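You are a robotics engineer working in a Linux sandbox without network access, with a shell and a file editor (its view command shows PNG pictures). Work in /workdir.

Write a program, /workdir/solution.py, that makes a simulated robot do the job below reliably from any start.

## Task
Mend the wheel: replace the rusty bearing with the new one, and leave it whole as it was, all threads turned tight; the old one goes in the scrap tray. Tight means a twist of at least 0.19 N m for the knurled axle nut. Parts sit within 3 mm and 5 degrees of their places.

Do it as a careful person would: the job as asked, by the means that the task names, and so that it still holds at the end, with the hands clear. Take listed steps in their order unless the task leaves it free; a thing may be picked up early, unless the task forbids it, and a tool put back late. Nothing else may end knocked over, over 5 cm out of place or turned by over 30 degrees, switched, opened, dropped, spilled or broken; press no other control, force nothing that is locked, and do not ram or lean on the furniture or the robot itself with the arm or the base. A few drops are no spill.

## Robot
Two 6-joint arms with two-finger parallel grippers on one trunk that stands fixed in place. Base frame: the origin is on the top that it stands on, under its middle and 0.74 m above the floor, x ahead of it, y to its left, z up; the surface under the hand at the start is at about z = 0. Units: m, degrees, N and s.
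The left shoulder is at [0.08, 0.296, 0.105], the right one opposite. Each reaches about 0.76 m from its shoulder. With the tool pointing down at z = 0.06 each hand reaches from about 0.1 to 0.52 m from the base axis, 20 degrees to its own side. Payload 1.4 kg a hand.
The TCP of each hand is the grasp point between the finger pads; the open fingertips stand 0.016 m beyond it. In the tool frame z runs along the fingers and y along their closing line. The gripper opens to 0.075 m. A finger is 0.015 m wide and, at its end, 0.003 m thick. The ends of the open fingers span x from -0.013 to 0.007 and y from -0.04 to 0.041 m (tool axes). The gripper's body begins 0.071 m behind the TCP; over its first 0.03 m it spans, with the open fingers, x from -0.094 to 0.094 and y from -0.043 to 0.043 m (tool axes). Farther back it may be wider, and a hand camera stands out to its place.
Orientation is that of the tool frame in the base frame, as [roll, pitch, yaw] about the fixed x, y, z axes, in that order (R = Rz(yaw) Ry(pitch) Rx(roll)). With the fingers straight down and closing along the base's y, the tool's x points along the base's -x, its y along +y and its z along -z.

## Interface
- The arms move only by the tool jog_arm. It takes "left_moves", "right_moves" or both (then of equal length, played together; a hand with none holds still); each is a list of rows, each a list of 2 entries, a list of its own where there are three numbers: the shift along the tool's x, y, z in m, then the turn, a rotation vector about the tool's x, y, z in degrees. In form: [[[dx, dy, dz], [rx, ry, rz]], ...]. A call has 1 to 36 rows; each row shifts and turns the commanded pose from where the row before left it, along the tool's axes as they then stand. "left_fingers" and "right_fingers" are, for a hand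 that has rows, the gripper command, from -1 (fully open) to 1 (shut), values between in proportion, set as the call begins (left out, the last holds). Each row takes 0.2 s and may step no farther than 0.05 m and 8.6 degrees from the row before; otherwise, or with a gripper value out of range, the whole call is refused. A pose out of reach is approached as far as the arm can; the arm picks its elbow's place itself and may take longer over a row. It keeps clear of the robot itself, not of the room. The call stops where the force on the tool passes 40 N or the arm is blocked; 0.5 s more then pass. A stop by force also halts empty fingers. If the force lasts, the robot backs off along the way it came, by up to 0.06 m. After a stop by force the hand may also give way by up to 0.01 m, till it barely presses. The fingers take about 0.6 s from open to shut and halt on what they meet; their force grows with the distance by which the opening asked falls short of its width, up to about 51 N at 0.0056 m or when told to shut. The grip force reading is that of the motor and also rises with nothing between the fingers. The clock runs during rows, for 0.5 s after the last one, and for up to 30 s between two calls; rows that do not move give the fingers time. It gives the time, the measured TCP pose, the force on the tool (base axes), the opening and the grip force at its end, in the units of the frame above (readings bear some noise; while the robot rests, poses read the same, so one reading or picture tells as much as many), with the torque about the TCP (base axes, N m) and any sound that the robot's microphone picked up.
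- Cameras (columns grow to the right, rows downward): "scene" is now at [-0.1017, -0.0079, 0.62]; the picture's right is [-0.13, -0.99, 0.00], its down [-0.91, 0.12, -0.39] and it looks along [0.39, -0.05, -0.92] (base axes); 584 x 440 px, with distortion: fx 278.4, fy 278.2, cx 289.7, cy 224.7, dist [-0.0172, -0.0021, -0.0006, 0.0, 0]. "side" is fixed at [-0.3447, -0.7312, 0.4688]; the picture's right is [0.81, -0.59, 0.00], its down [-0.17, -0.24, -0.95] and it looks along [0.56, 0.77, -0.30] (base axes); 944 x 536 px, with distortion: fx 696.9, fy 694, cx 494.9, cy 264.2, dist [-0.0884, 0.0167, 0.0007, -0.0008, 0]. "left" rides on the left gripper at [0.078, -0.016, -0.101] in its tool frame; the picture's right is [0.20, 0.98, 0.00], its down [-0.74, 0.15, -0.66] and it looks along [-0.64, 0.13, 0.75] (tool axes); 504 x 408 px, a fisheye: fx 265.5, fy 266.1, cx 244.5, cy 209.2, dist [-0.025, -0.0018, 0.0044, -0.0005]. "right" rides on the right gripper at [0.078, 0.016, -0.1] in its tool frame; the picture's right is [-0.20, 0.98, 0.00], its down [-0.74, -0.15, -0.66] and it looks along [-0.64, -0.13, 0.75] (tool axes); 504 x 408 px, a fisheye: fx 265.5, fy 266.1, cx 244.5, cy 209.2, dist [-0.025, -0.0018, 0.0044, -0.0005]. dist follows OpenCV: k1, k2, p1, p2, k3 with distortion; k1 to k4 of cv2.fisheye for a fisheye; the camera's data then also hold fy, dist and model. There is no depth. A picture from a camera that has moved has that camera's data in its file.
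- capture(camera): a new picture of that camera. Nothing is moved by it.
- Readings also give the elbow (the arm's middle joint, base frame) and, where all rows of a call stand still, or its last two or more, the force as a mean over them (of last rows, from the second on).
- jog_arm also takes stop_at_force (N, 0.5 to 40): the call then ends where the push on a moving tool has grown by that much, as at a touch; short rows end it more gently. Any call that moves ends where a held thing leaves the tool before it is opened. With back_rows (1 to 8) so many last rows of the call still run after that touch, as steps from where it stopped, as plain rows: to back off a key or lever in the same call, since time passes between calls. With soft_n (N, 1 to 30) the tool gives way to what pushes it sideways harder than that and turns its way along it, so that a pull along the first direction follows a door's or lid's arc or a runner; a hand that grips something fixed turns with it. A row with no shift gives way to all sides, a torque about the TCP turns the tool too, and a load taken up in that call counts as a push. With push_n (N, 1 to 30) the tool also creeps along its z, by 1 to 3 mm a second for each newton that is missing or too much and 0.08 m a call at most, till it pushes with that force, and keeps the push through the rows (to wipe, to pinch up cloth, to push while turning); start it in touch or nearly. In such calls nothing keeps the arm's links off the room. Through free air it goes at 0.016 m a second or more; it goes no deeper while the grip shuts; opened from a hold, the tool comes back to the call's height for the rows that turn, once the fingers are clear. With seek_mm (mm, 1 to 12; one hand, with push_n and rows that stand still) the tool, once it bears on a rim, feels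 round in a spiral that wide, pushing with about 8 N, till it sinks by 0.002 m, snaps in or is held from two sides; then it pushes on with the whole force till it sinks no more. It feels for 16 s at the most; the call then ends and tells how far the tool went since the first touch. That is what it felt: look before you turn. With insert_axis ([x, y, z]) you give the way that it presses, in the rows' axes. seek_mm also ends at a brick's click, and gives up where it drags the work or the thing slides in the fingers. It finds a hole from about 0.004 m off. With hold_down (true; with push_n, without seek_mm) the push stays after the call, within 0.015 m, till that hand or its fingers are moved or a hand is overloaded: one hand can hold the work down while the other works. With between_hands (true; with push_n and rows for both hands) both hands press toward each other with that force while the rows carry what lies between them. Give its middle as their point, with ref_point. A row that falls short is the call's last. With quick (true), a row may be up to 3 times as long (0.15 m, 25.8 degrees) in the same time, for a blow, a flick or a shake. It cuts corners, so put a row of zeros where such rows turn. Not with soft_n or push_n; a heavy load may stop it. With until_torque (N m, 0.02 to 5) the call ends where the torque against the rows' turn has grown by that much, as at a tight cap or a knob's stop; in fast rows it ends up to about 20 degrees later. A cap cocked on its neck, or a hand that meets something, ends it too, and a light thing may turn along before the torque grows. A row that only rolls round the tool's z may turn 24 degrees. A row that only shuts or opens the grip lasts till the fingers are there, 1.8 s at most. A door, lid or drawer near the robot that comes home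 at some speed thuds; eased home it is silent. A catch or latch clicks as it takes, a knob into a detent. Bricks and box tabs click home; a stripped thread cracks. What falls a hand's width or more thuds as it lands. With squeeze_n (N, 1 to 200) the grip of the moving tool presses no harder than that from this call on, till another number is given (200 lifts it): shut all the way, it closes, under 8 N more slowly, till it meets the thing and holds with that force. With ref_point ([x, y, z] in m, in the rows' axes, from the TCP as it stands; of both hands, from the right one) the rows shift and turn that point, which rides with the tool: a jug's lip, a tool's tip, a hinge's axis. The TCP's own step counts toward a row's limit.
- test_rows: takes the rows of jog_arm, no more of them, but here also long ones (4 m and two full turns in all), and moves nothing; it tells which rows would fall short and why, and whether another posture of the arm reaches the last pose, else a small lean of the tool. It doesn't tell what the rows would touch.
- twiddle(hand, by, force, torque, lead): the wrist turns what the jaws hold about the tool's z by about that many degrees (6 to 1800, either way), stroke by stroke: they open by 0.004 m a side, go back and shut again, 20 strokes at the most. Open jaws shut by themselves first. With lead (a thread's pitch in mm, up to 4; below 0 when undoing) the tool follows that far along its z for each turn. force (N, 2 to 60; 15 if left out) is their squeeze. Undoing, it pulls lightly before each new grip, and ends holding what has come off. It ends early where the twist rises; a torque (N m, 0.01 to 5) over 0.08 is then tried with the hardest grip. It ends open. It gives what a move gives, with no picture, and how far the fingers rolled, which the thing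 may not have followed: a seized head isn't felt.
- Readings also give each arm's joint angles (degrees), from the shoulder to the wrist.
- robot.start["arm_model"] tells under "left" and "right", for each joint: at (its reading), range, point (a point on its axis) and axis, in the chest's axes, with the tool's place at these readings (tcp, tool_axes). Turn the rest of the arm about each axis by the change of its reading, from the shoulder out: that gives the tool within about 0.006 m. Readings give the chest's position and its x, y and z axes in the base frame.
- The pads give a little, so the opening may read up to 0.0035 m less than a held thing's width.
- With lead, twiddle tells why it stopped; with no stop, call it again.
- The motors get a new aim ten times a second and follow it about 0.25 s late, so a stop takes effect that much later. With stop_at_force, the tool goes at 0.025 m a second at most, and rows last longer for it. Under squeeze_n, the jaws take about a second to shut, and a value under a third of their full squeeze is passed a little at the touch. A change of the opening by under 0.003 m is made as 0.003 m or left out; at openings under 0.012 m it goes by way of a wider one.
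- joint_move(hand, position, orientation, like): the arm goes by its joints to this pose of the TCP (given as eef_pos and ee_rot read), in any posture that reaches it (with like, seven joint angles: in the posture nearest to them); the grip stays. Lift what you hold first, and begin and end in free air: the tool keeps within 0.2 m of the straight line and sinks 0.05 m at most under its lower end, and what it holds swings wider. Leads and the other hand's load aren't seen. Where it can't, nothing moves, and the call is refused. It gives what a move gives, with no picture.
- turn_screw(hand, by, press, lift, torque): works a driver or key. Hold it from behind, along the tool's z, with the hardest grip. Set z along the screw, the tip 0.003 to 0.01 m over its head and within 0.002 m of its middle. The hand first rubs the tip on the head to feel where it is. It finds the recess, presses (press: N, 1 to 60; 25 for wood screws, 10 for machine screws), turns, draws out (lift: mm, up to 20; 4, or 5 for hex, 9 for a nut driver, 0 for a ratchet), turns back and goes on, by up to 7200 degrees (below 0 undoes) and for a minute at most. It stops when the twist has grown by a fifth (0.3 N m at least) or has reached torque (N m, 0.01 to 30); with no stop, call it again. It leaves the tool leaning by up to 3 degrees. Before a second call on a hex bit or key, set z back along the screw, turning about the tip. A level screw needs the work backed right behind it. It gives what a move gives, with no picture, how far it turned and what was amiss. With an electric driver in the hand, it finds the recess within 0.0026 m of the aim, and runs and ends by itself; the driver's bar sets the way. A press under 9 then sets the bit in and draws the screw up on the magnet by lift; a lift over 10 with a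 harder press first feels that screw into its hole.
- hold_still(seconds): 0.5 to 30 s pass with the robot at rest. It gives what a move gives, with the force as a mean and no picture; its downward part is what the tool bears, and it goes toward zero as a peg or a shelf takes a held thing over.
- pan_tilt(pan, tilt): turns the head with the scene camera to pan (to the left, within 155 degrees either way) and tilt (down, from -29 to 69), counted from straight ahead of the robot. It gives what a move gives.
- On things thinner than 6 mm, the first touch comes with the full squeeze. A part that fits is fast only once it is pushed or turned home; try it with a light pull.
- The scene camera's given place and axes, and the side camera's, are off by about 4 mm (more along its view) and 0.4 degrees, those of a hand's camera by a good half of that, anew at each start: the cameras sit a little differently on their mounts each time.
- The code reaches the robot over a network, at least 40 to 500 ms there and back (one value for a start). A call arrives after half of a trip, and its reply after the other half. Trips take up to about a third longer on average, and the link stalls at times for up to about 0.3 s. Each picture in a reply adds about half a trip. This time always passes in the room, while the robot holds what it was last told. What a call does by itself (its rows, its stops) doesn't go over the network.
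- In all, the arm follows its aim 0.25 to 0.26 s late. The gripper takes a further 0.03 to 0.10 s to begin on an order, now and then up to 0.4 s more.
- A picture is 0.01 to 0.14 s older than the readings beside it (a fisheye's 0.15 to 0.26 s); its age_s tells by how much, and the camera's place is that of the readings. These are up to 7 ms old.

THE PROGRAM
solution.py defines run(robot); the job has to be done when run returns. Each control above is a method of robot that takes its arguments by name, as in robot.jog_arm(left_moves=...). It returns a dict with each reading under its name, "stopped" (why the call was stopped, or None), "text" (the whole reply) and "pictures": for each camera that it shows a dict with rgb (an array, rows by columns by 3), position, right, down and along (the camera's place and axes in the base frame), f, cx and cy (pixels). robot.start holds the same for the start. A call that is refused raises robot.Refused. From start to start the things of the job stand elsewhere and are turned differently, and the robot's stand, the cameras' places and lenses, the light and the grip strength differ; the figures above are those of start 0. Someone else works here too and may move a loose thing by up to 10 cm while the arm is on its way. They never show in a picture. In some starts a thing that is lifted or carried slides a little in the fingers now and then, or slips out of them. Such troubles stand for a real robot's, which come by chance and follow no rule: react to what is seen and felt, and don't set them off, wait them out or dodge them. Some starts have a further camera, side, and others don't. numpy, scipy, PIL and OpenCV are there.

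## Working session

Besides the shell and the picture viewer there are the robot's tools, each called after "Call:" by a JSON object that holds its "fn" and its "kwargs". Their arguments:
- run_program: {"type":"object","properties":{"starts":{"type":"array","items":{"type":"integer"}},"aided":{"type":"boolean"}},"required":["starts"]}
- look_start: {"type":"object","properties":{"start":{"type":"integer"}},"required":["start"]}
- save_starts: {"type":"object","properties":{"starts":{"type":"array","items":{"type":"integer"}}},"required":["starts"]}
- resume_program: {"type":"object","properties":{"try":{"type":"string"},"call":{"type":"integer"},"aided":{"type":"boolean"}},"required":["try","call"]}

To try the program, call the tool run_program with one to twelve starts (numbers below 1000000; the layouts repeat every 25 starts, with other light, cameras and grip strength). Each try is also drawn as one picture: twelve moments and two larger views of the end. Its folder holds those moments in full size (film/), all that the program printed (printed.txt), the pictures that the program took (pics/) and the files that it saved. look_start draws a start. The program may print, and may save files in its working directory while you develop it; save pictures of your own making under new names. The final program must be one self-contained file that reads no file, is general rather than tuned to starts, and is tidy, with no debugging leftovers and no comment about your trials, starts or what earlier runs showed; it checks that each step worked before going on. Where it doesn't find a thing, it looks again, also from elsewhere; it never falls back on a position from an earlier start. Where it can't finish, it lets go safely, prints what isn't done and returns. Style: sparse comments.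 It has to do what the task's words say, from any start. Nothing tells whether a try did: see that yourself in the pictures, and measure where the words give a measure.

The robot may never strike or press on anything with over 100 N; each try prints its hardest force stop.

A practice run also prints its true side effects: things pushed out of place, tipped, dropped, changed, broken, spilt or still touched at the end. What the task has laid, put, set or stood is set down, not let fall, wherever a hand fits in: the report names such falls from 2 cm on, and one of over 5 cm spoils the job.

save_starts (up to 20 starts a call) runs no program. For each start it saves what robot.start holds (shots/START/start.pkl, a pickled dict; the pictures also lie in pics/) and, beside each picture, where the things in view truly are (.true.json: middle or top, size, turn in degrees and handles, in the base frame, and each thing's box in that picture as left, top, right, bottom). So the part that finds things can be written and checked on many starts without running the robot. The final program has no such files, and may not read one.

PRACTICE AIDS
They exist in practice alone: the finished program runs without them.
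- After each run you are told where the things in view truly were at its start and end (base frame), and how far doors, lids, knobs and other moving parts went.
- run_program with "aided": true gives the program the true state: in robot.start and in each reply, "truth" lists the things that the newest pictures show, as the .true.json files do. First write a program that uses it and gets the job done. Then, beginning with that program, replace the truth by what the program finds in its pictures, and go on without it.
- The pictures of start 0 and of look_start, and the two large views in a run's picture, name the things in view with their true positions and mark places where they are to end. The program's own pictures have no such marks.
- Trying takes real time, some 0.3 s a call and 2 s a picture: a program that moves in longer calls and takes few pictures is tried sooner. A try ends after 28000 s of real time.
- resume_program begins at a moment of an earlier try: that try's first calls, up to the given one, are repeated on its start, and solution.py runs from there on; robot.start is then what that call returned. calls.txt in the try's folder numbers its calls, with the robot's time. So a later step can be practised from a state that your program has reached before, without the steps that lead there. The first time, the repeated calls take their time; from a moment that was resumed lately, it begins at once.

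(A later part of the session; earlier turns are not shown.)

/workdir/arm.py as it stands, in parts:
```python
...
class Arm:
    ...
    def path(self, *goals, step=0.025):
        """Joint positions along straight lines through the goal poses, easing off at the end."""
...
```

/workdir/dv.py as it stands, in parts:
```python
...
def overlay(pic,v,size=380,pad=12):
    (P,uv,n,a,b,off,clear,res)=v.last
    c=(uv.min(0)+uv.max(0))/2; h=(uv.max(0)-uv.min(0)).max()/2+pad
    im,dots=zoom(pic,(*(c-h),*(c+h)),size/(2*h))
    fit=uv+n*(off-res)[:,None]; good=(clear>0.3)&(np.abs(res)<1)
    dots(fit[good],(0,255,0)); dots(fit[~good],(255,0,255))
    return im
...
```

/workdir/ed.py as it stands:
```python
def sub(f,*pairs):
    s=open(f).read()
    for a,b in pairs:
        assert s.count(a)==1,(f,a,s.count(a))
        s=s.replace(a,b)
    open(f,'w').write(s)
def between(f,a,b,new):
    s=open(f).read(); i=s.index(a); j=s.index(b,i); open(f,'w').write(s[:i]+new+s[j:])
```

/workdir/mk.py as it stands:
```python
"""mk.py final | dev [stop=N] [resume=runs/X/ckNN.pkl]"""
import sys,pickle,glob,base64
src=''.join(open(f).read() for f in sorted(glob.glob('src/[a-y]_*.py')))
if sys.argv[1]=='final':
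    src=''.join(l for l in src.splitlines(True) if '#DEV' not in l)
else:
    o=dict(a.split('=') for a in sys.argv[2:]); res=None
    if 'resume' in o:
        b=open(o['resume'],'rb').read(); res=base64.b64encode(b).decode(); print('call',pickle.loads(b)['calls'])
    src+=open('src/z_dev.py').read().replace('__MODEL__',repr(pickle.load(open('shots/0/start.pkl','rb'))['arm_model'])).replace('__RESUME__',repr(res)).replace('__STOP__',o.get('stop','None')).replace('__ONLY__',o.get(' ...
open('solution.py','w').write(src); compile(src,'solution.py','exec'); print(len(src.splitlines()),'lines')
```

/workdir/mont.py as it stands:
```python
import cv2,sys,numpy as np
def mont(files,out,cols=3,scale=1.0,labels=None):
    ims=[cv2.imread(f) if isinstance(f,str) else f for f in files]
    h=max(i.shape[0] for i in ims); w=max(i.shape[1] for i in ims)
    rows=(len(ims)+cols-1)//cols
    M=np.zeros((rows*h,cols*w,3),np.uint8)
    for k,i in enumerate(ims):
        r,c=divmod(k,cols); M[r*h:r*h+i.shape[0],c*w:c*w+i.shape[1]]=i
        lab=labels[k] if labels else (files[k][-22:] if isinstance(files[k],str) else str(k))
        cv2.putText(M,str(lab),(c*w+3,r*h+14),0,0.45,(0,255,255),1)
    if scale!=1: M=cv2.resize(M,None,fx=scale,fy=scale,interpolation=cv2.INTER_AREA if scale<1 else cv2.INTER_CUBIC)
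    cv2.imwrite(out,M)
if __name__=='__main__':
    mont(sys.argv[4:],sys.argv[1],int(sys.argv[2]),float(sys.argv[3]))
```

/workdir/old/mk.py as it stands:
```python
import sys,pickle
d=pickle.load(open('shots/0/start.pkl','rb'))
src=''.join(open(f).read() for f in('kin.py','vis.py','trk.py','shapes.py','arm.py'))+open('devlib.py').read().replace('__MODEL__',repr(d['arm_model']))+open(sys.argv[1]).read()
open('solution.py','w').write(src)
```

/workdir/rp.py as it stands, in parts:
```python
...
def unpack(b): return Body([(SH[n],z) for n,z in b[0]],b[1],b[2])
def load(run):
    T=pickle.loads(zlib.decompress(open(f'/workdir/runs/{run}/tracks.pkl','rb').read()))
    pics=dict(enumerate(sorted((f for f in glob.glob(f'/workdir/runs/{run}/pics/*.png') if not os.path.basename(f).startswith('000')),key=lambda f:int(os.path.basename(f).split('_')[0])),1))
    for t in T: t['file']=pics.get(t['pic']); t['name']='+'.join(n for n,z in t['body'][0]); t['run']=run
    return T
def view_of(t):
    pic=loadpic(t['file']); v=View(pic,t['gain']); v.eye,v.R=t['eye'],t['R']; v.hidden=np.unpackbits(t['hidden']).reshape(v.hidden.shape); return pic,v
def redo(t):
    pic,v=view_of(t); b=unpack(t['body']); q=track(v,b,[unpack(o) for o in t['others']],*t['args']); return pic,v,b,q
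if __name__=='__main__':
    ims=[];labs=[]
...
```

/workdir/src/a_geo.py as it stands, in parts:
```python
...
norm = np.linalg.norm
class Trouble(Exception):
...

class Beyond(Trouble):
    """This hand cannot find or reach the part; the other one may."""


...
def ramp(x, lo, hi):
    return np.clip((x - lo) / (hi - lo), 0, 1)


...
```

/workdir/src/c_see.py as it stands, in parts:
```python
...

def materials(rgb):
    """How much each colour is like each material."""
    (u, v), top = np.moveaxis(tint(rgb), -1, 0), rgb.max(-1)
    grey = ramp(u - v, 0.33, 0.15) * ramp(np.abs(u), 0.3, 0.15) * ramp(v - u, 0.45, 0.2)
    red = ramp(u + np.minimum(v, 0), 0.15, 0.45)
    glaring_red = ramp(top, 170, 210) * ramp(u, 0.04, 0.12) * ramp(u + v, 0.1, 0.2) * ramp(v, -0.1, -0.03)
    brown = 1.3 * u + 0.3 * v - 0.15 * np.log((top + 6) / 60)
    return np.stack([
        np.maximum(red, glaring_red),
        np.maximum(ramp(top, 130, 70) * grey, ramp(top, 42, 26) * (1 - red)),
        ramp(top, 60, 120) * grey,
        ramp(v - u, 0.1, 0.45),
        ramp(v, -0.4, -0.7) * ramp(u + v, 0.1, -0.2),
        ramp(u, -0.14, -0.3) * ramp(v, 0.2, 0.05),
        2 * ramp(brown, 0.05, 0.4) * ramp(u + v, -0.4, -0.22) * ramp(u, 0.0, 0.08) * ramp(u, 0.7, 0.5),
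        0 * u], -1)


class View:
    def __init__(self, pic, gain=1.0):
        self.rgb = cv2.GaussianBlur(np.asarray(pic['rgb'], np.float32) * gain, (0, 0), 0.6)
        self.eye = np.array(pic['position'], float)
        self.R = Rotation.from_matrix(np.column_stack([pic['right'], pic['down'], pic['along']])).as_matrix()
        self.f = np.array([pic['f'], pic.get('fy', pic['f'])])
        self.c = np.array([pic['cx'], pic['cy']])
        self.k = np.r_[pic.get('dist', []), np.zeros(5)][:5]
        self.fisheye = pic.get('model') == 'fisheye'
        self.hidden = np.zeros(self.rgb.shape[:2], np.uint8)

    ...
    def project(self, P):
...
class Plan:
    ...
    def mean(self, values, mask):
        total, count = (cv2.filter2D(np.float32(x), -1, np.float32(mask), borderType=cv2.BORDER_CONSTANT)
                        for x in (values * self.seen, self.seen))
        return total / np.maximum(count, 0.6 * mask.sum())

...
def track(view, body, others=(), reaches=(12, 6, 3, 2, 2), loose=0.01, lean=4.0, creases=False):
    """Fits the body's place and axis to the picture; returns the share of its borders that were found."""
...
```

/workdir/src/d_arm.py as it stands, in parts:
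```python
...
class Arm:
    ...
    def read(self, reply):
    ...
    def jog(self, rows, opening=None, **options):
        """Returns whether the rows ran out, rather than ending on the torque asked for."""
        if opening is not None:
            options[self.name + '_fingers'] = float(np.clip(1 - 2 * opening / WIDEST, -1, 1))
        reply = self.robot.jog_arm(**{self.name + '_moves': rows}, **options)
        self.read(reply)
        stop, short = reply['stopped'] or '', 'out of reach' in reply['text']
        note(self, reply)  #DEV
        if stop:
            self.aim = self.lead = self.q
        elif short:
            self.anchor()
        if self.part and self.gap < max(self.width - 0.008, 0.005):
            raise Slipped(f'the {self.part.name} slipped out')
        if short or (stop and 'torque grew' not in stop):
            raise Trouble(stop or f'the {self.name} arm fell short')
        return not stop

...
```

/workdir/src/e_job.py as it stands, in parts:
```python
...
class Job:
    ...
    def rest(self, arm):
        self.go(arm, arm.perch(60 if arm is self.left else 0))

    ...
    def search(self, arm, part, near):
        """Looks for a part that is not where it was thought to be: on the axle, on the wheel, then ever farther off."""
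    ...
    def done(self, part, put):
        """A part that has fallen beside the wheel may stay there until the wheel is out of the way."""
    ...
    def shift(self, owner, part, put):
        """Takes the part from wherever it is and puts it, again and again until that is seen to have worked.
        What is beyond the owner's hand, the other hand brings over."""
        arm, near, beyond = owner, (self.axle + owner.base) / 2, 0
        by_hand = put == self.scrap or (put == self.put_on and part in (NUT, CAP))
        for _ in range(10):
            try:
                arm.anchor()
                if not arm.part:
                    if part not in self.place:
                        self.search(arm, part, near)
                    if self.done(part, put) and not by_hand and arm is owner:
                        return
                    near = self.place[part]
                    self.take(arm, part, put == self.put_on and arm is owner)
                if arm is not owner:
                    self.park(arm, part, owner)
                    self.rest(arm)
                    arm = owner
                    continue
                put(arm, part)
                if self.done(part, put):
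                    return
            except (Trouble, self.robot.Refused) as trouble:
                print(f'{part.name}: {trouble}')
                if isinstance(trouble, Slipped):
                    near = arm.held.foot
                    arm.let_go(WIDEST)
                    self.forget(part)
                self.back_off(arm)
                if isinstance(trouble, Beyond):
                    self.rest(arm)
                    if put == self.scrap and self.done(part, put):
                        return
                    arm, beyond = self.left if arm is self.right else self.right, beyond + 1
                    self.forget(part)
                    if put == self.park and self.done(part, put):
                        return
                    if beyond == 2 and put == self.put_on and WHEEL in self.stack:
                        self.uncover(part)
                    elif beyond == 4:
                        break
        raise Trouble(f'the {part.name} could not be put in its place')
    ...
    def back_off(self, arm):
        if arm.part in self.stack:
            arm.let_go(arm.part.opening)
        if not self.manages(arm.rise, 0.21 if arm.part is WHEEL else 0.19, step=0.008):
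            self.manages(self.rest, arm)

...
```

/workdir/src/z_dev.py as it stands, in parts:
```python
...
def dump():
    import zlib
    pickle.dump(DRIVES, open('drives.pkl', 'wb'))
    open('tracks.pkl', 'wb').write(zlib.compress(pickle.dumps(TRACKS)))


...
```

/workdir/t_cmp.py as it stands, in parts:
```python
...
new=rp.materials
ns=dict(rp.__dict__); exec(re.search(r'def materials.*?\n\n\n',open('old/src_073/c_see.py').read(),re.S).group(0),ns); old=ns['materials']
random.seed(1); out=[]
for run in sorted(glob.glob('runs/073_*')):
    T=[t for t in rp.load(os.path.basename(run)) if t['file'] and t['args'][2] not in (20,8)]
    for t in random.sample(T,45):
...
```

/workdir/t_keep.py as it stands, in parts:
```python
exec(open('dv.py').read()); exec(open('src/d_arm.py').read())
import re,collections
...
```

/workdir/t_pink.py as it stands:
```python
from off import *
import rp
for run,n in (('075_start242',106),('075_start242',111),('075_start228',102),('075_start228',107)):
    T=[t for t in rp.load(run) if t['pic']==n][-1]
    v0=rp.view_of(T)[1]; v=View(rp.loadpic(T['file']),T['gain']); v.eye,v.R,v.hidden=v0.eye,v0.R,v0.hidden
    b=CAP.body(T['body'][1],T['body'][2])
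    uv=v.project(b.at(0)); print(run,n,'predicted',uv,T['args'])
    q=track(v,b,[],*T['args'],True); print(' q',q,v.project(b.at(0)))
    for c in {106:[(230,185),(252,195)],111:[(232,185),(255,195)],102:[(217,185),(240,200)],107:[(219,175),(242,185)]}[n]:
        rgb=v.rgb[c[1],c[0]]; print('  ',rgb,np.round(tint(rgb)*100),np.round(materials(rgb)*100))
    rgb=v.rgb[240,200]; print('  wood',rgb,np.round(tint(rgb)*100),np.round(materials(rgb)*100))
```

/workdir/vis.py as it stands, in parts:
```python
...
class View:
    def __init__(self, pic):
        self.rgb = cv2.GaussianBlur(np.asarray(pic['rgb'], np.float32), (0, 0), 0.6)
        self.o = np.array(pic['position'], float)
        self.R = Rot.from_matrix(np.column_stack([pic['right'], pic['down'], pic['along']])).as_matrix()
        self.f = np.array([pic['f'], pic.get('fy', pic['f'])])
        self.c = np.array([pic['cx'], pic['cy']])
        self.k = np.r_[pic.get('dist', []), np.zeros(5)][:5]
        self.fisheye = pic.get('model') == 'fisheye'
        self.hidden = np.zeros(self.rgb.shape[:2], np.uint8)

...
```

```bash
cd /workdir; cat > t_gl.py <<'E'
import rp,sys,numpy as np
from mont import mont
ims=[];labs=[]
for t in rp.load('077_start260'):
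    if t['pic'] in (48,51,52,53,54,57,60,61):
        pic,v,b,q=rp.redo(t); print(t['pic'],t['name'],'%.2f'%q,b.foot*1000,t['gain']*100)
        if len(ims)<10: ims.append(rp.overlay(pic,v,300)); labs.append('%d q%.2f'%(t['pic'],q))
        if t['pic'] in (52,54) and len(sys.argv)>1:
            b=rp.unpack(t['body']); uv=v.project(b.foot+[0,0,0.016]); 
            for dx,dy in ((0,-1),(-1,0),(1,0)):
                print([tuple(pic['rgb'][int(uv[1]+dy*k),int(uv[0]+dx*k)].tolist()) for k in (range(14,40,3) if t['pic']==52 else range(8,26,2))])
mont(ims,'m.png',5,1,labs)
E
python3 t_gl.py 1
```

```text
48 outer bearing 0.50 [  36.1 -121.3    2.6] [ 84.9 100.  123.2]
51 outer bearing 0.63 [167.4  38.  158.4] [ 84.9 100.  123.2]
52 outer bearing 0.32 [170.2  40.6  34.5] [ 84.9 100.  123.2]
[(113, 113, 112), (94, 91, 89), (226, 224, 225), (182, 186, 215), (183, 190, 225), (192, 198, 222), (240, 236, 234), (146, 151, 133), (106, 131, 103)]
[(113, 103, 88), (110, 101, 85), (112, 100, 87), (134, 140, 164), (89, 116, 181), (85, 109, 173), (224, 226, 238), (132, 140, 121), (109, 139, 106)]
[(110, 107, 98), (91, 88, 82), (223, 223, 220), (180, 186, 215), (120, 139, 195), (116, 135, 191), (229, 232, 242), (192, 191, 175), (106, 127, 98)]
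52 outer bearing 0.42 [167.6  42.5  50.5] [ 84.9 100.  123.2]
[(114, 112, 111), (113, 110, 111), (111, 110, 106), (224, 225, 233), (171, 179, 214), (181, 188, 222), (208, 210, 226), (228, 226, 218), (115, 129, 106)]
[(119, 105, 88), (117, 103, 87), (111, 99, 81), (104, 106, 127), (91, 116, 178), (120, 138, 184), (219, 218, 216), (107, 128, 99), (107, 138, 104)]
[(109, 104, 92), (103, 100, 92), (154, 153, 150), (226, 229, 240), (114, 133, 186), (110, 132, 190), (177, 187, 215), (219, 214, 204), (115, 133, 103)]
53 axle+outer bearing 0.37 [168.9  41.2  11.1] [ 84.9 100.  123.2]
54 outer bearing 0.45 [168.6  40.5  34.7] [ 84.9 100.  123.2]
[(108, 102, 97), (226, 225, 225), (212, 214, 228), (205, 208, 228), (212, 213, 228), (228, 227, 227), (143, 153, 134), (113, 138, 107), (116, 141, 110)]
[(123, 108, 94), (110, 101, 87), (200, 195, 193), (200, 204, 228), (145, 157, 200), (176, 184, 212), (218, 219, 220), (115, 124, 106), (113, 139, 108)]
[(122, 110, 103), (152, 143, 136), (189, 186, 186), (207, 210, 224), (190, 195, 222), (196, 201, 220), (231, 230, 229), (142, 151, 129), (116, 138, 108)]
57 axle+outer bearing 0.35 [171.2  37.6  -1.4] [ 84.9 100.  123.2]
60 outer bearing 0.35 [168.3  39.6  34.6] [ 84.9 100.  123.2]
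60 outer bearing 0.37 [166.1  41.7  47.7] [ 84.9 100.  123.2]
61 outer bearing 0.45 [166.9  40.2  34.7] [ 84.9 100.  123.2]
```

View /workdir/m.png

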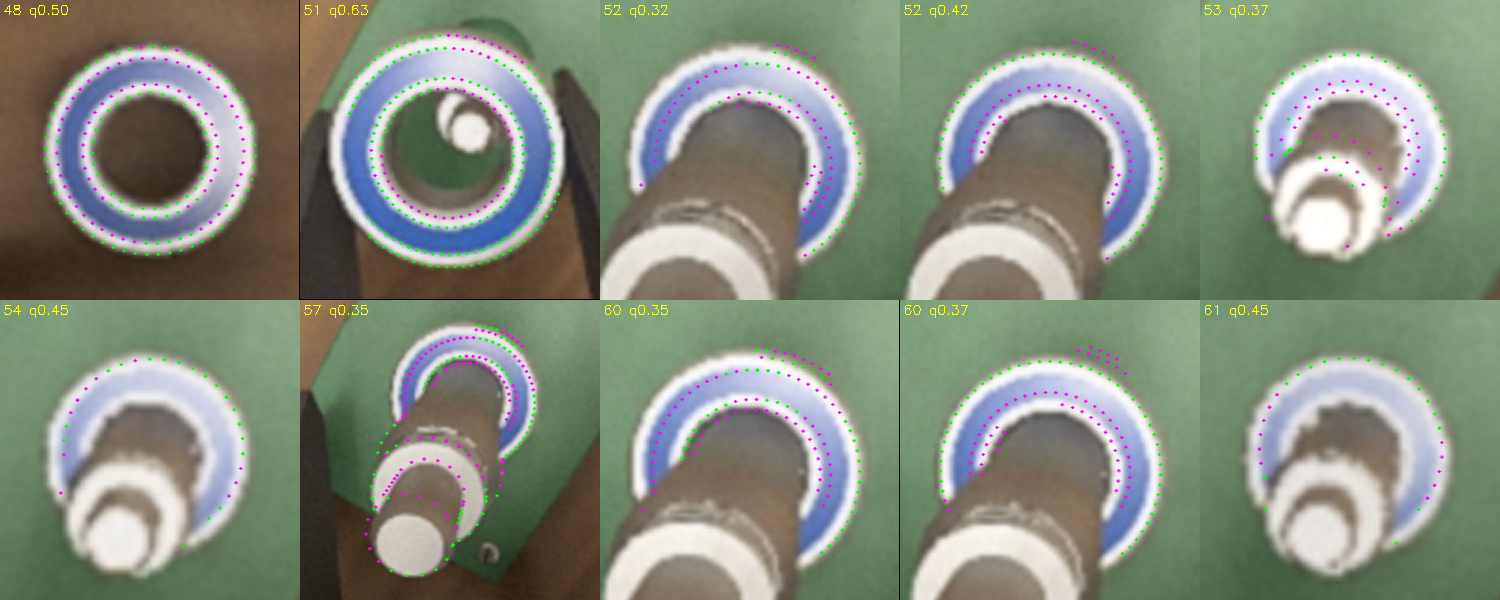

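```bash
cd /workdir; cat > t_var.py <<'E'
import rp,numpy as np,glob,os,random,re,sys,pickle
from multiprocessing import Pool
base=re.search(r'def materials.*?\n\n\n',open('old/src_076/c_see.py').read(),re.S).group(0)
def mk(*subs):
    s=base
    for a,b in subs: assert a in s; s=s.replace(a,b)
    ns=dict(rp.__dict__); exec(s,ns); return ns['materials']
B=('ramp(v - u, 0.1, 0.45),','2 * ramp(v - u, 0.1, 0.8),')
B2=('ramp(v - u, 0.1, 0.45),','2.5 * ramp(v - u, -0.05, 0.8) - 0.4,')
W=('ramp(top, 60, 120) * grey,','np.maximum(ramp(top, 60, 120) * grey, ramp(rgb.min(-1), 140, 180)),')
V={'old':(mk(),0),'B':(mk(B),0),'BW':(mk(B,W),0),'D':(mk(),1),'BD':(mk(B),1),'B2W':(mk(B2,W),0),'BWD':(mk(B,W),1)}
def one(t):
    out=[]; pic,v=rp.view_of(t); rgb0=v.rgb
    for m,d in V.values():
        rp.materials=m; v.rgb=rgb0
        if d:
            raw=rgb0/t['gain']; w=rp.ramp(raw.min(-1,keepdims=True)/np.percentile(raw,99.9),0.8,0.97); v.rgb=np.float32(rgb0+w*(raw-rgb0))
        b=rp.unpack(t['body']); q=rp.track(v,b,[rp.unpack(o) for o in t['others']],*t['args']); out.append((q,*b.centre))
    return t['run'],t['pic'],t['name'],np.array(out),t['gain']
if __name__=='__main__':
    T=[]
    for run in sorted(glob.glob('runs/06[15]_*')+glob.glob('runs/07[37]_*')):
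        T+=[t for t in rp.load(os.path.basename(run)) if t['file'] and t['args'][2] not in (20,8) and t['name'] in ('outer bearing','axle+outer bearing')]
    R=Pool(2).map(one,T); pickle.dump(R,open('var.pkl','wb'))
    Q=np.array([r[3][:,0] for r in R]); print(len(R))
    for i,k in enumerate(V):
        d=np.array([np.linalg.norm(r[3][i,1:]-r[3][0,1:]) for r in R])*1000
        print('%5s'%k,np.round(np.percentile(Q[:,i],[0,1,3,10,50])*100),'mean %.3f'%Q[:,i].mean(),'moved>1mm',(d>1).sum(),'worse>.05',(Q[:,i]<Q[:,0]-0.05).sum())
    for r in sorted(R,key=lambda r:r[3][:,0].min())[:28]: print(r[0],r[1],r[2][:6],np.round(r[3][:,0]*100).astype(int),np.round(r[3][:,3]*1000).astype(int),np.round(r[4]*100))
E
time python3 t_var.py
```

```text
234
  old [ 8. 30. 37. 44. 80.] mean 0.725 moved>1mm 0 worse>.05 0
    B [ 7. 31. 41. 51. 80.] mean 0.746 moved>1mm 28 worse>.05 4
   BW [ 8. 30. 39. 51. 80.] mean 0.746 moved>1mm 31 worse>.05 6
    D [ 8. 31. 40. 48. 81.] mean 0.751 moved>1mm 12 worse>.05 1
   BD [ 7. 31. 40. 52. 81.] mean 0.758 moved>1mm 30 worse>.05 5
  B2W [12. 29. 42. 51. 80.] mean 0.747 moved>1mm 34 worse>.05 5
  BWD [ 8. 30. 40. 52. 81.] mean 0.756 moved>1mm 30 worse>.05 4
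073_start210 53 outer  [ 8  7  8  8  7 12  8] [-4 -4 -4 -4 -4 -4 -4] [ 92. 100. 119.]
073_start210 53 outer  [29 19 19 29 19 24 19] [12 11 11 12 11 11 11] [ 92. 100. 119.]
073_start210 53 outer  [28 29 29 28 29 26 29] [ 9  9  9  9  9 11  9] [ 92. 100. 119.]
077_start260 52 outer  [32 71 88 90 89 85 89] [46 47 47 47 47 47 47] [ 85. 100. 123.]
073_start210 53 outer  [43 33 33 43 33 50 33] [-4 -2 -2 -4 -2  4 -2] [ 92. 100. 119.]
073_start213 66 outer  [35 41 41 35 40 42 40] [170 170 170 170 170 170 170] [ 92. 100. 113.]
077_start260 57 axle+o [35 60 69 70 69 69 69] [45 43 43 43 43 43 43] [ 85. 100. 123.]
077_start260 60 outer  [35 81 85 88 88 85 87] [47 43 43 44 44 43 44] [ 85. 100. 123.]
077_start260 53 axle+o [37 51 36 59 63 36 57] [74 62 52 49 49 52 51] [ 85. 100. 123.]
073_start210 53 outer  [39 39 39 39 39 36 39] [ 8  9  9  8  9 10  9] [ 92. 100. 119.]
073_start210 53 outer  [40 37 37 40 37 39 37] [12 12 12 12 12 11 12] [ 92. 100. 119.]
077_start260 60 outer  [37 75 82 83 86 83 85] [60 46 45 46 46 45 46] [ 85. 100. 123.]
073_start210 53 outer  [43 38 38 43 38 39 38] [8 8 8 8 8 8 8] [ 92. 100. 119.]
073_start205 68 outer  [39 49 49 39 49 48 49] [172 171 171 172 171 171 171] [ 90. 100. 111.]
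073_start216 63 outer  [39 44 47 39 45 45 46] [169 170 170 169 170 170 170] [ 90. 100. 121.]
073_start213 32 outer  [40 43 42 40 42 44 42] [171 171 171 171 171 171 171] [ 92. 100. 113.]
073_start203 61 outer  [41 42 42 40 42 42 42] [171 171 171 171 171 171 171] [ 90. 100. 115.]
073_start203 32 outer  [41 45 45 42 44 46 44] [171 170 170 171 170 170 170] [ 90. 100. 115.]
073_start222 32 outer  [42 52 52 42 52 52 52] [172 171 171 172 171 171 171] [ 86. 100. 108.]
077_start260 52 outer  [42 79 89 84 84 91 84] [63 48 48 49 49 48 49] [ 85. 100. 123.]
073_start216 32 outer  [43 55 55 43 55 53 55] [171 171 171 171 171 171 171] [ 90. 100. 121.]
073_start224 32 outer  [44 49 49 44 49 49 49] [171 171 171 171 171 171 171] [ 90. 100. 111.]
077_start260 56 outer  [44 62 59 91 91 60 84] [47 46 46 45 45 46 45] [ 85. 100. 123.]
073_start213 50 outer  [44 49 49 44 49 47 49] [81 81 81 81 81 81 81] [ 90. 100. 112.]
073_start220 32 outer  [44 47 47 44 48 47 48] [168 169 169 168 169 169 169] [ 88. 100. 115.]
077_start260 55 axle+o [44 60 59 73 71 57 68] [57 57 41 44 44 41 43] [ 85. 100. 123.]
077_start260 32 outer  [44 55 55 44 55 55 55] [172 171 171 172 171 171 171] [ 90. 100. 115.]
077_start260 54 outer  [ 45  57  62 100 100  69  92] [47 47 45 45 45 45 45] [ 85. 100. 123.]
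real	0m34.510s
user	1m6.253s
sys	0m0.188s
```

```bash
cd /workdir; python3 - <<'E'
from ed import *
sub('src/c_see.py',("ramp(v - u, 0.1, 0.45),","2 * ramp(v - u, 0.1, 0.8),"),
("""        self.rgb = cv2.GaussianBlur(np.asarray(pic['rgb'], np.float32) * gain, (0, 0), 0.6)
""","""        rgb = cv2.GaussianBlur(np.asarray(pic['rgb'], np.float32), (0, 0), 0.6)
        burnt_out = ramp(rgb.min(-1, keepdims=True) / (np.percentile(rgb, 99.9) + 1), 0.8, 0.97)
        self.rgb = np.float32(rgb * (gain + burnt_out * (1 - gain)))
"""))
sub('src/a_geo.py',("""class Beyond(Trouble):""","""class Blocked(Trouble):
    pass


class Beyond(Trouble):"""))
sub('src/d_arm.py',("""        if short or (stop and 'torque grew' not in stop):
            raise Trouble(stop or f'the {self.name} arm fell short')
""","""        if stop and 'torque grew' not in stop:
            raise Blocked(stop)
        if short:
            raise Trouble(f'the {self.name} arm fell short')
"""))
sub('src/e_job.py',("""        arm, near, beyond = owner, (self.axle + owner.base) / 2, 0
""","""        arm, near, beyond, knocks = owner, (self.axle + owner.base) / 2, 0, 0
"""),("""                        self.search(arm, part, near)
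                    if self.done(part, put) and not by_hand""","""                        self.search(arm, part, near)
                    if arm is not owner and part in self.stack:
                        self.rest(arm)
                        arm = owner
                    if self.done(part, put) and not by_hand"""),
("""                self.back_off(arm)
                if isinstance(trouble, Beyond):
""","""                self.back_off(arm)
                knocks += isinstance(trouble, Blocked)
                if knocks == 3:
                    break
                if isinstance(trouble, Beyond):
"""))
E
python3 t_pink.py | grep "^ q"
cat > t_low.py <<'E'
import rp,numpy as np,glob,os,re,sys,pickle,collections
from multiprocessing import Pool
def one(t):
    pic,v,b,q=rp.redo(t); return t['run'],t['pic'],t['name'],t['args'][1:],q,b.foot[2]
if __name__=='__main__':
    T=[]
    for run in sorted(sum((glob.glob('runs/'+a+'_*') for a in sys.argv[1:]),[])):
        T+=[t for t in rp.load(os.path.basename(run)) if t['file'] and t['args'][2] not in (20,8)]
    R=Pool(2).map(one,T); G=collections.defaultdict(list)
    for r in R: G[r[2].replace(' bearing',''),r[3]].append(r)
    for k,g in sorted(G.items()):
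        g.sort(key=lambda r:r[4]); print('%-42s'%k[0],k[1],len(g),'med %.2f'%g[len(g)//2][4],' '.join('%.2f(%s:%d)'%(r[4],r[0][-3:],r[1]) for r in g[:4]))
E
time python3 t_low.py 073 077 065
```

```text
 q 0.4984384965861127 [241.7 190.4]
 q 0.484690102070202 [243.8 192.2]
 q 0.7797457816871417 [228.8 192. ]
 q 0.5937464282368168 [230.  179.5]
axle+outer                                 (0.01, 6) 3 med 0.70 0.60(260:53) 0.70(260:57) 0.70(260:55)
axle+outer+wheel                           (0.01, 4.0) 12 med 0.69 0.62(224:63) 0.63(213:68) 0.64(203:63) 0.65(217:65)
axle+outer+wheel                           (0.01, 6) 12 med 0.81 0.76(203:62) 0.79(217:64) 0.80(205:69) 0.80(210:71)
axle+outer+wheel+outer                     (0.01, 4.0) 12 med 0.66 0.63(203:69) 0.65(224:69) 0.65(222:70) 0.65(223:75)
axle+outer+wheel+outer                     (0.01, 6) 12 med 0.69 0.62(203:68) 0.64(220:75) 0.64(213:73) 0.68(210:77)
axle+outer+wheel+outer+collar              (0.01, 4.0) 12 med 0.70 0.64(224:75) 0.65(213:80) 0.66(219:76) 0.68(210:84)
axle+outer+wheel+outer+collar              (0.01, 6) 12 med 0.65 0.57(203:74) 0.61(224:74) 0.62(213:79) 0.62(210:83)
axle+outer+wheel+outer+collar+nut          (0.01, 4.0) 12 med 0.78 0.72(210:90) 0.72(203:81) 0.75(213:86) 0.77(207:88)
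axle+outer+wheel+outer+collar+nut          (0.01, 6) 12 med 0.73 0.67(203:80) 0.70(210:89) 0.72(219:81) 0.73(224:80)
axle+rusty                                 (0.01, 6) 26 med 0.72 0.64(223:41) 0.64(210:41) 0.65(219:41) 0.66(205:41)
axle+rusty+wheel                           (0.01, 4.0) 13 med 0.75 0.67(224:30) 0.68(260:30) 0.69(210:30) 0.70(203:30)
axle+rusty+wheel                           (0.01, 6) 26 med 0.74 0.61(203:37) 0.63(213:37) 0.63(260:37) 0.63(210:37)
axle+rusty+wheel+outer                     (0.01, 4.0) 13 med 0.72 0.65(203:24) 0.67(213:24) 0.68(224:24) 0.68(205:24)
axle+rusty+wheel+outer                     (0.01, 6) 26 med 0.71 0.58(213:31) 0.59(203:31) 0.61(260:31) 0.66(224:31)
axle+rusty+wheel+outer+collar              (0.01, 4.0) 13 med 0.72 0.68(207:18) 0.69(203:18) 0.70(224:18) 0.70(219:18)
axle+rusty+wheel+outer+collar              (0.01, 6) 26 med 0.68 0.59(260:25) 0.61(224:25) 0.62(203:25) 0.62(219:25)
axle+rusty+wheel+outer+collar+nut          (0.01, 4.0) 13 med 0.77 0.73(219:12) 0.74(210:12) 0.75(224:12) 0.75(207:12)
axle+rusty+wheel+outer+collar+nut          (0.01, 6) 26 med 0.75 0.71(219:19) 0.71(260:19) 0.72(203:19) 0.72(210:17)
axle+rusty+wheel+outer+collar+nut+cap      (0.01, 6) 78 med 0.80 0.69(260:13) 0.70(219:13) 0.70(203:13) 0.73(224:13)
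cap                                        (0.004, 2) 25 med 0.98 0.93(219:12) 0.93(216:12) 0.93(207:88) 0.94(203:81)
cap                                        (0.004, 4) 52 med 0.91 0.49(205:15) 0.53(219:15) 0.54(205:85) 0.55(224:15)
cap                                        (0.01, 3) 42 med 1.00 0.79(207:79) 0.96(222:78) 0.97(210:86) 0.97(216:79)
collar                                     (0.004, 2) 25 med 0.84 0.70(203:69) 0.72(219:24) 0.74(210:24) 0.77(220:24)
collar                                     (0.004, 4) 51 med 0.96 0.71(205:74) 0.74(219:68) 0.74(224:67) 0.74(213:72)
collar                                     (0.005, 5) 32 med 0.55 0.31(220:69) 0.32(220:69) 0.33(223:68) 0.33(223:68)
collar                                     (0.01, 3) 43 med 0.83 0.70(260:28) 0.71(222:65) 0.72(222:66) 0.72(223:71)
nut                                        (0.004, 2) 25 med 0.96 0.86(219:76) 0.87(216:18) 0.90(216:77) 0.90(207:18)
nut                                        (0.004, 4) 50 med 1.00 0.49(213:20) 0.52(217:20) 0.55(217:81) 0.56(203:20)
nut                                        (0.005, 5) 16 med 0.75 0.45(217:76) 0.51(217:76) 0.61(217:76) 0.63(217:76)
nut                                        (0.01, 3) 40 med 0.93 0.86(220:77) 0.86(205:77) 0.88(219:71) 0.88(220:22)
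outer                                      (0.004, 2) 44 med 0.69 0.59(213:30) 0.59(216:65) 0.60(260:30) 0.61(213:68)
outer                                      (0.004, 4) 82 med 0.80 0.40(213:66) 0.43(203:61) 0.43(213:32) 0.44(203:32)
outer                                      (0.005, 5) 16 med 0.57 0.07(210:53) 0.19(210:53) 0.29(210:53) 0.33(210:53)
outer                                      (0.01, 3) 80 med 0.89 0.50(210:56) 0.53(205:49) 0.54(213:48) 0.54(213:49)
rusty                                      (0.004, 2) 13 med 1.00 0.93(220:42) 0.94(207:42) 0.95(260:42) 0.97(219:42)
rusty                                      (0.004, 4) 13 med 0.82 0.72(205:44) 0.77(222:44) 0.77(210:44) 0.80(260:44)
rusty                                      (0.01, 3) 13 med 0.91 0.57(217:47) 0.88(203:47) 0.88(210:47) 0.89(205:47)
wheel                                      (0.004, 2) 26 med 0.85 0.77(203:57) 0.78(260:36) 0.79(220:57) 0.81(224:57)
wheel                                      (0.004, 4) 54 med 0.71 0.57(220:38) 0.60(260:38) 0.64(156:19) 0.64(220:56)
wheel                                      (0.005, 5) 22 med 0.89 0.11(156:14) 0.12(156:4) 0.15(156:14) 0.15(156:4)
wheel                                      (0.01, 3) 43 med 0.84 0.68(203:54) 0.70(213:59) 0.71(224:54) 0.75(220:54)
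wheel                                      (0.01, 5) 3 med 0.90 0.87(156:7) 0.90(156:5) 0.94(156:6)
real	1m3.330s
user	1m55.222s
sys	0m2.413s
```

```bash
cd /workdir; cat > t_ov.py <<'E'
import rp,sys,glob,os
from mont import mont
ims=[];labs=[]
for a in sys.argv[1:]:
    r,ns=a.split(':'); run=os.path.basename(sorted(glob.glob('runs/*_start'+r))[-1])
    for t in rp.load(run):
        if t['pic'] in map(int,ns.split(',')) and t['args'][2] not in (20,8) and '+' not in t['name']:
            pic,v,b,q=rp.redo(t); ims.append(rp.overlay(pic,v,280)); labs.append('%s %d q%.2f'%(r,t['pic'],q))
mont(ims[:10],'m.png',5,1,labs)
E
python3 t_ov.py 210:56 205:49,15 213:48,49,66,20 217:47 203:32
```

```text
(no output)
```

View /workdir/m.png

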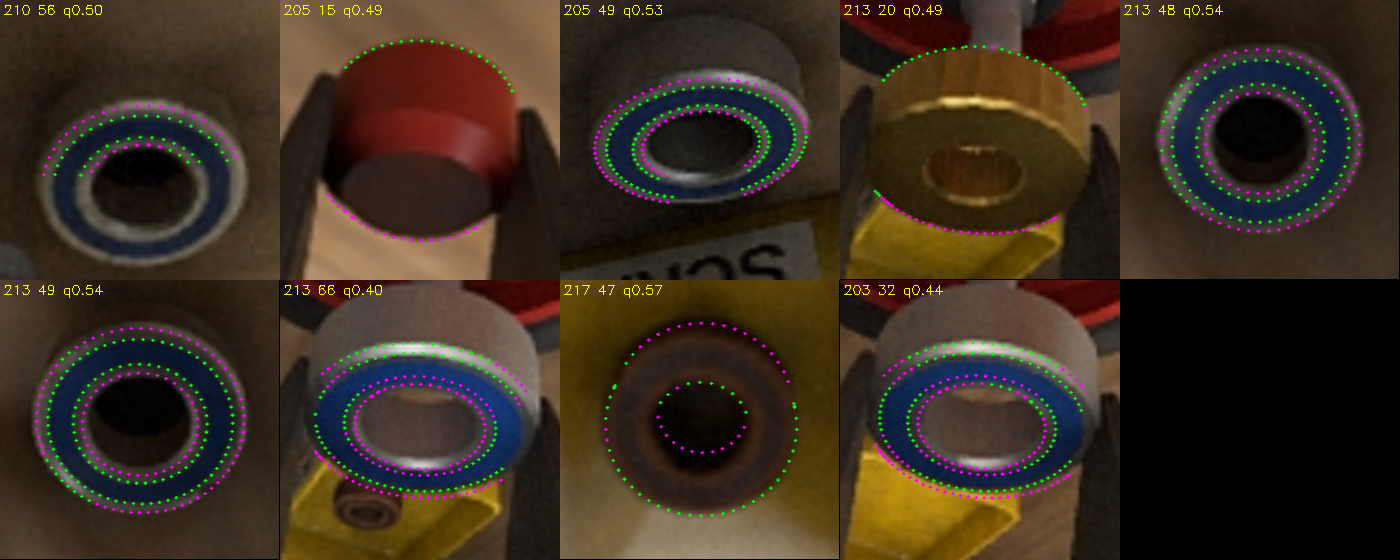

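```bash
cd /workdir; python3 mk.py final; cp solution.py old/final_078.py; cp -r src old/src_078
```

```text
1684 lines
```

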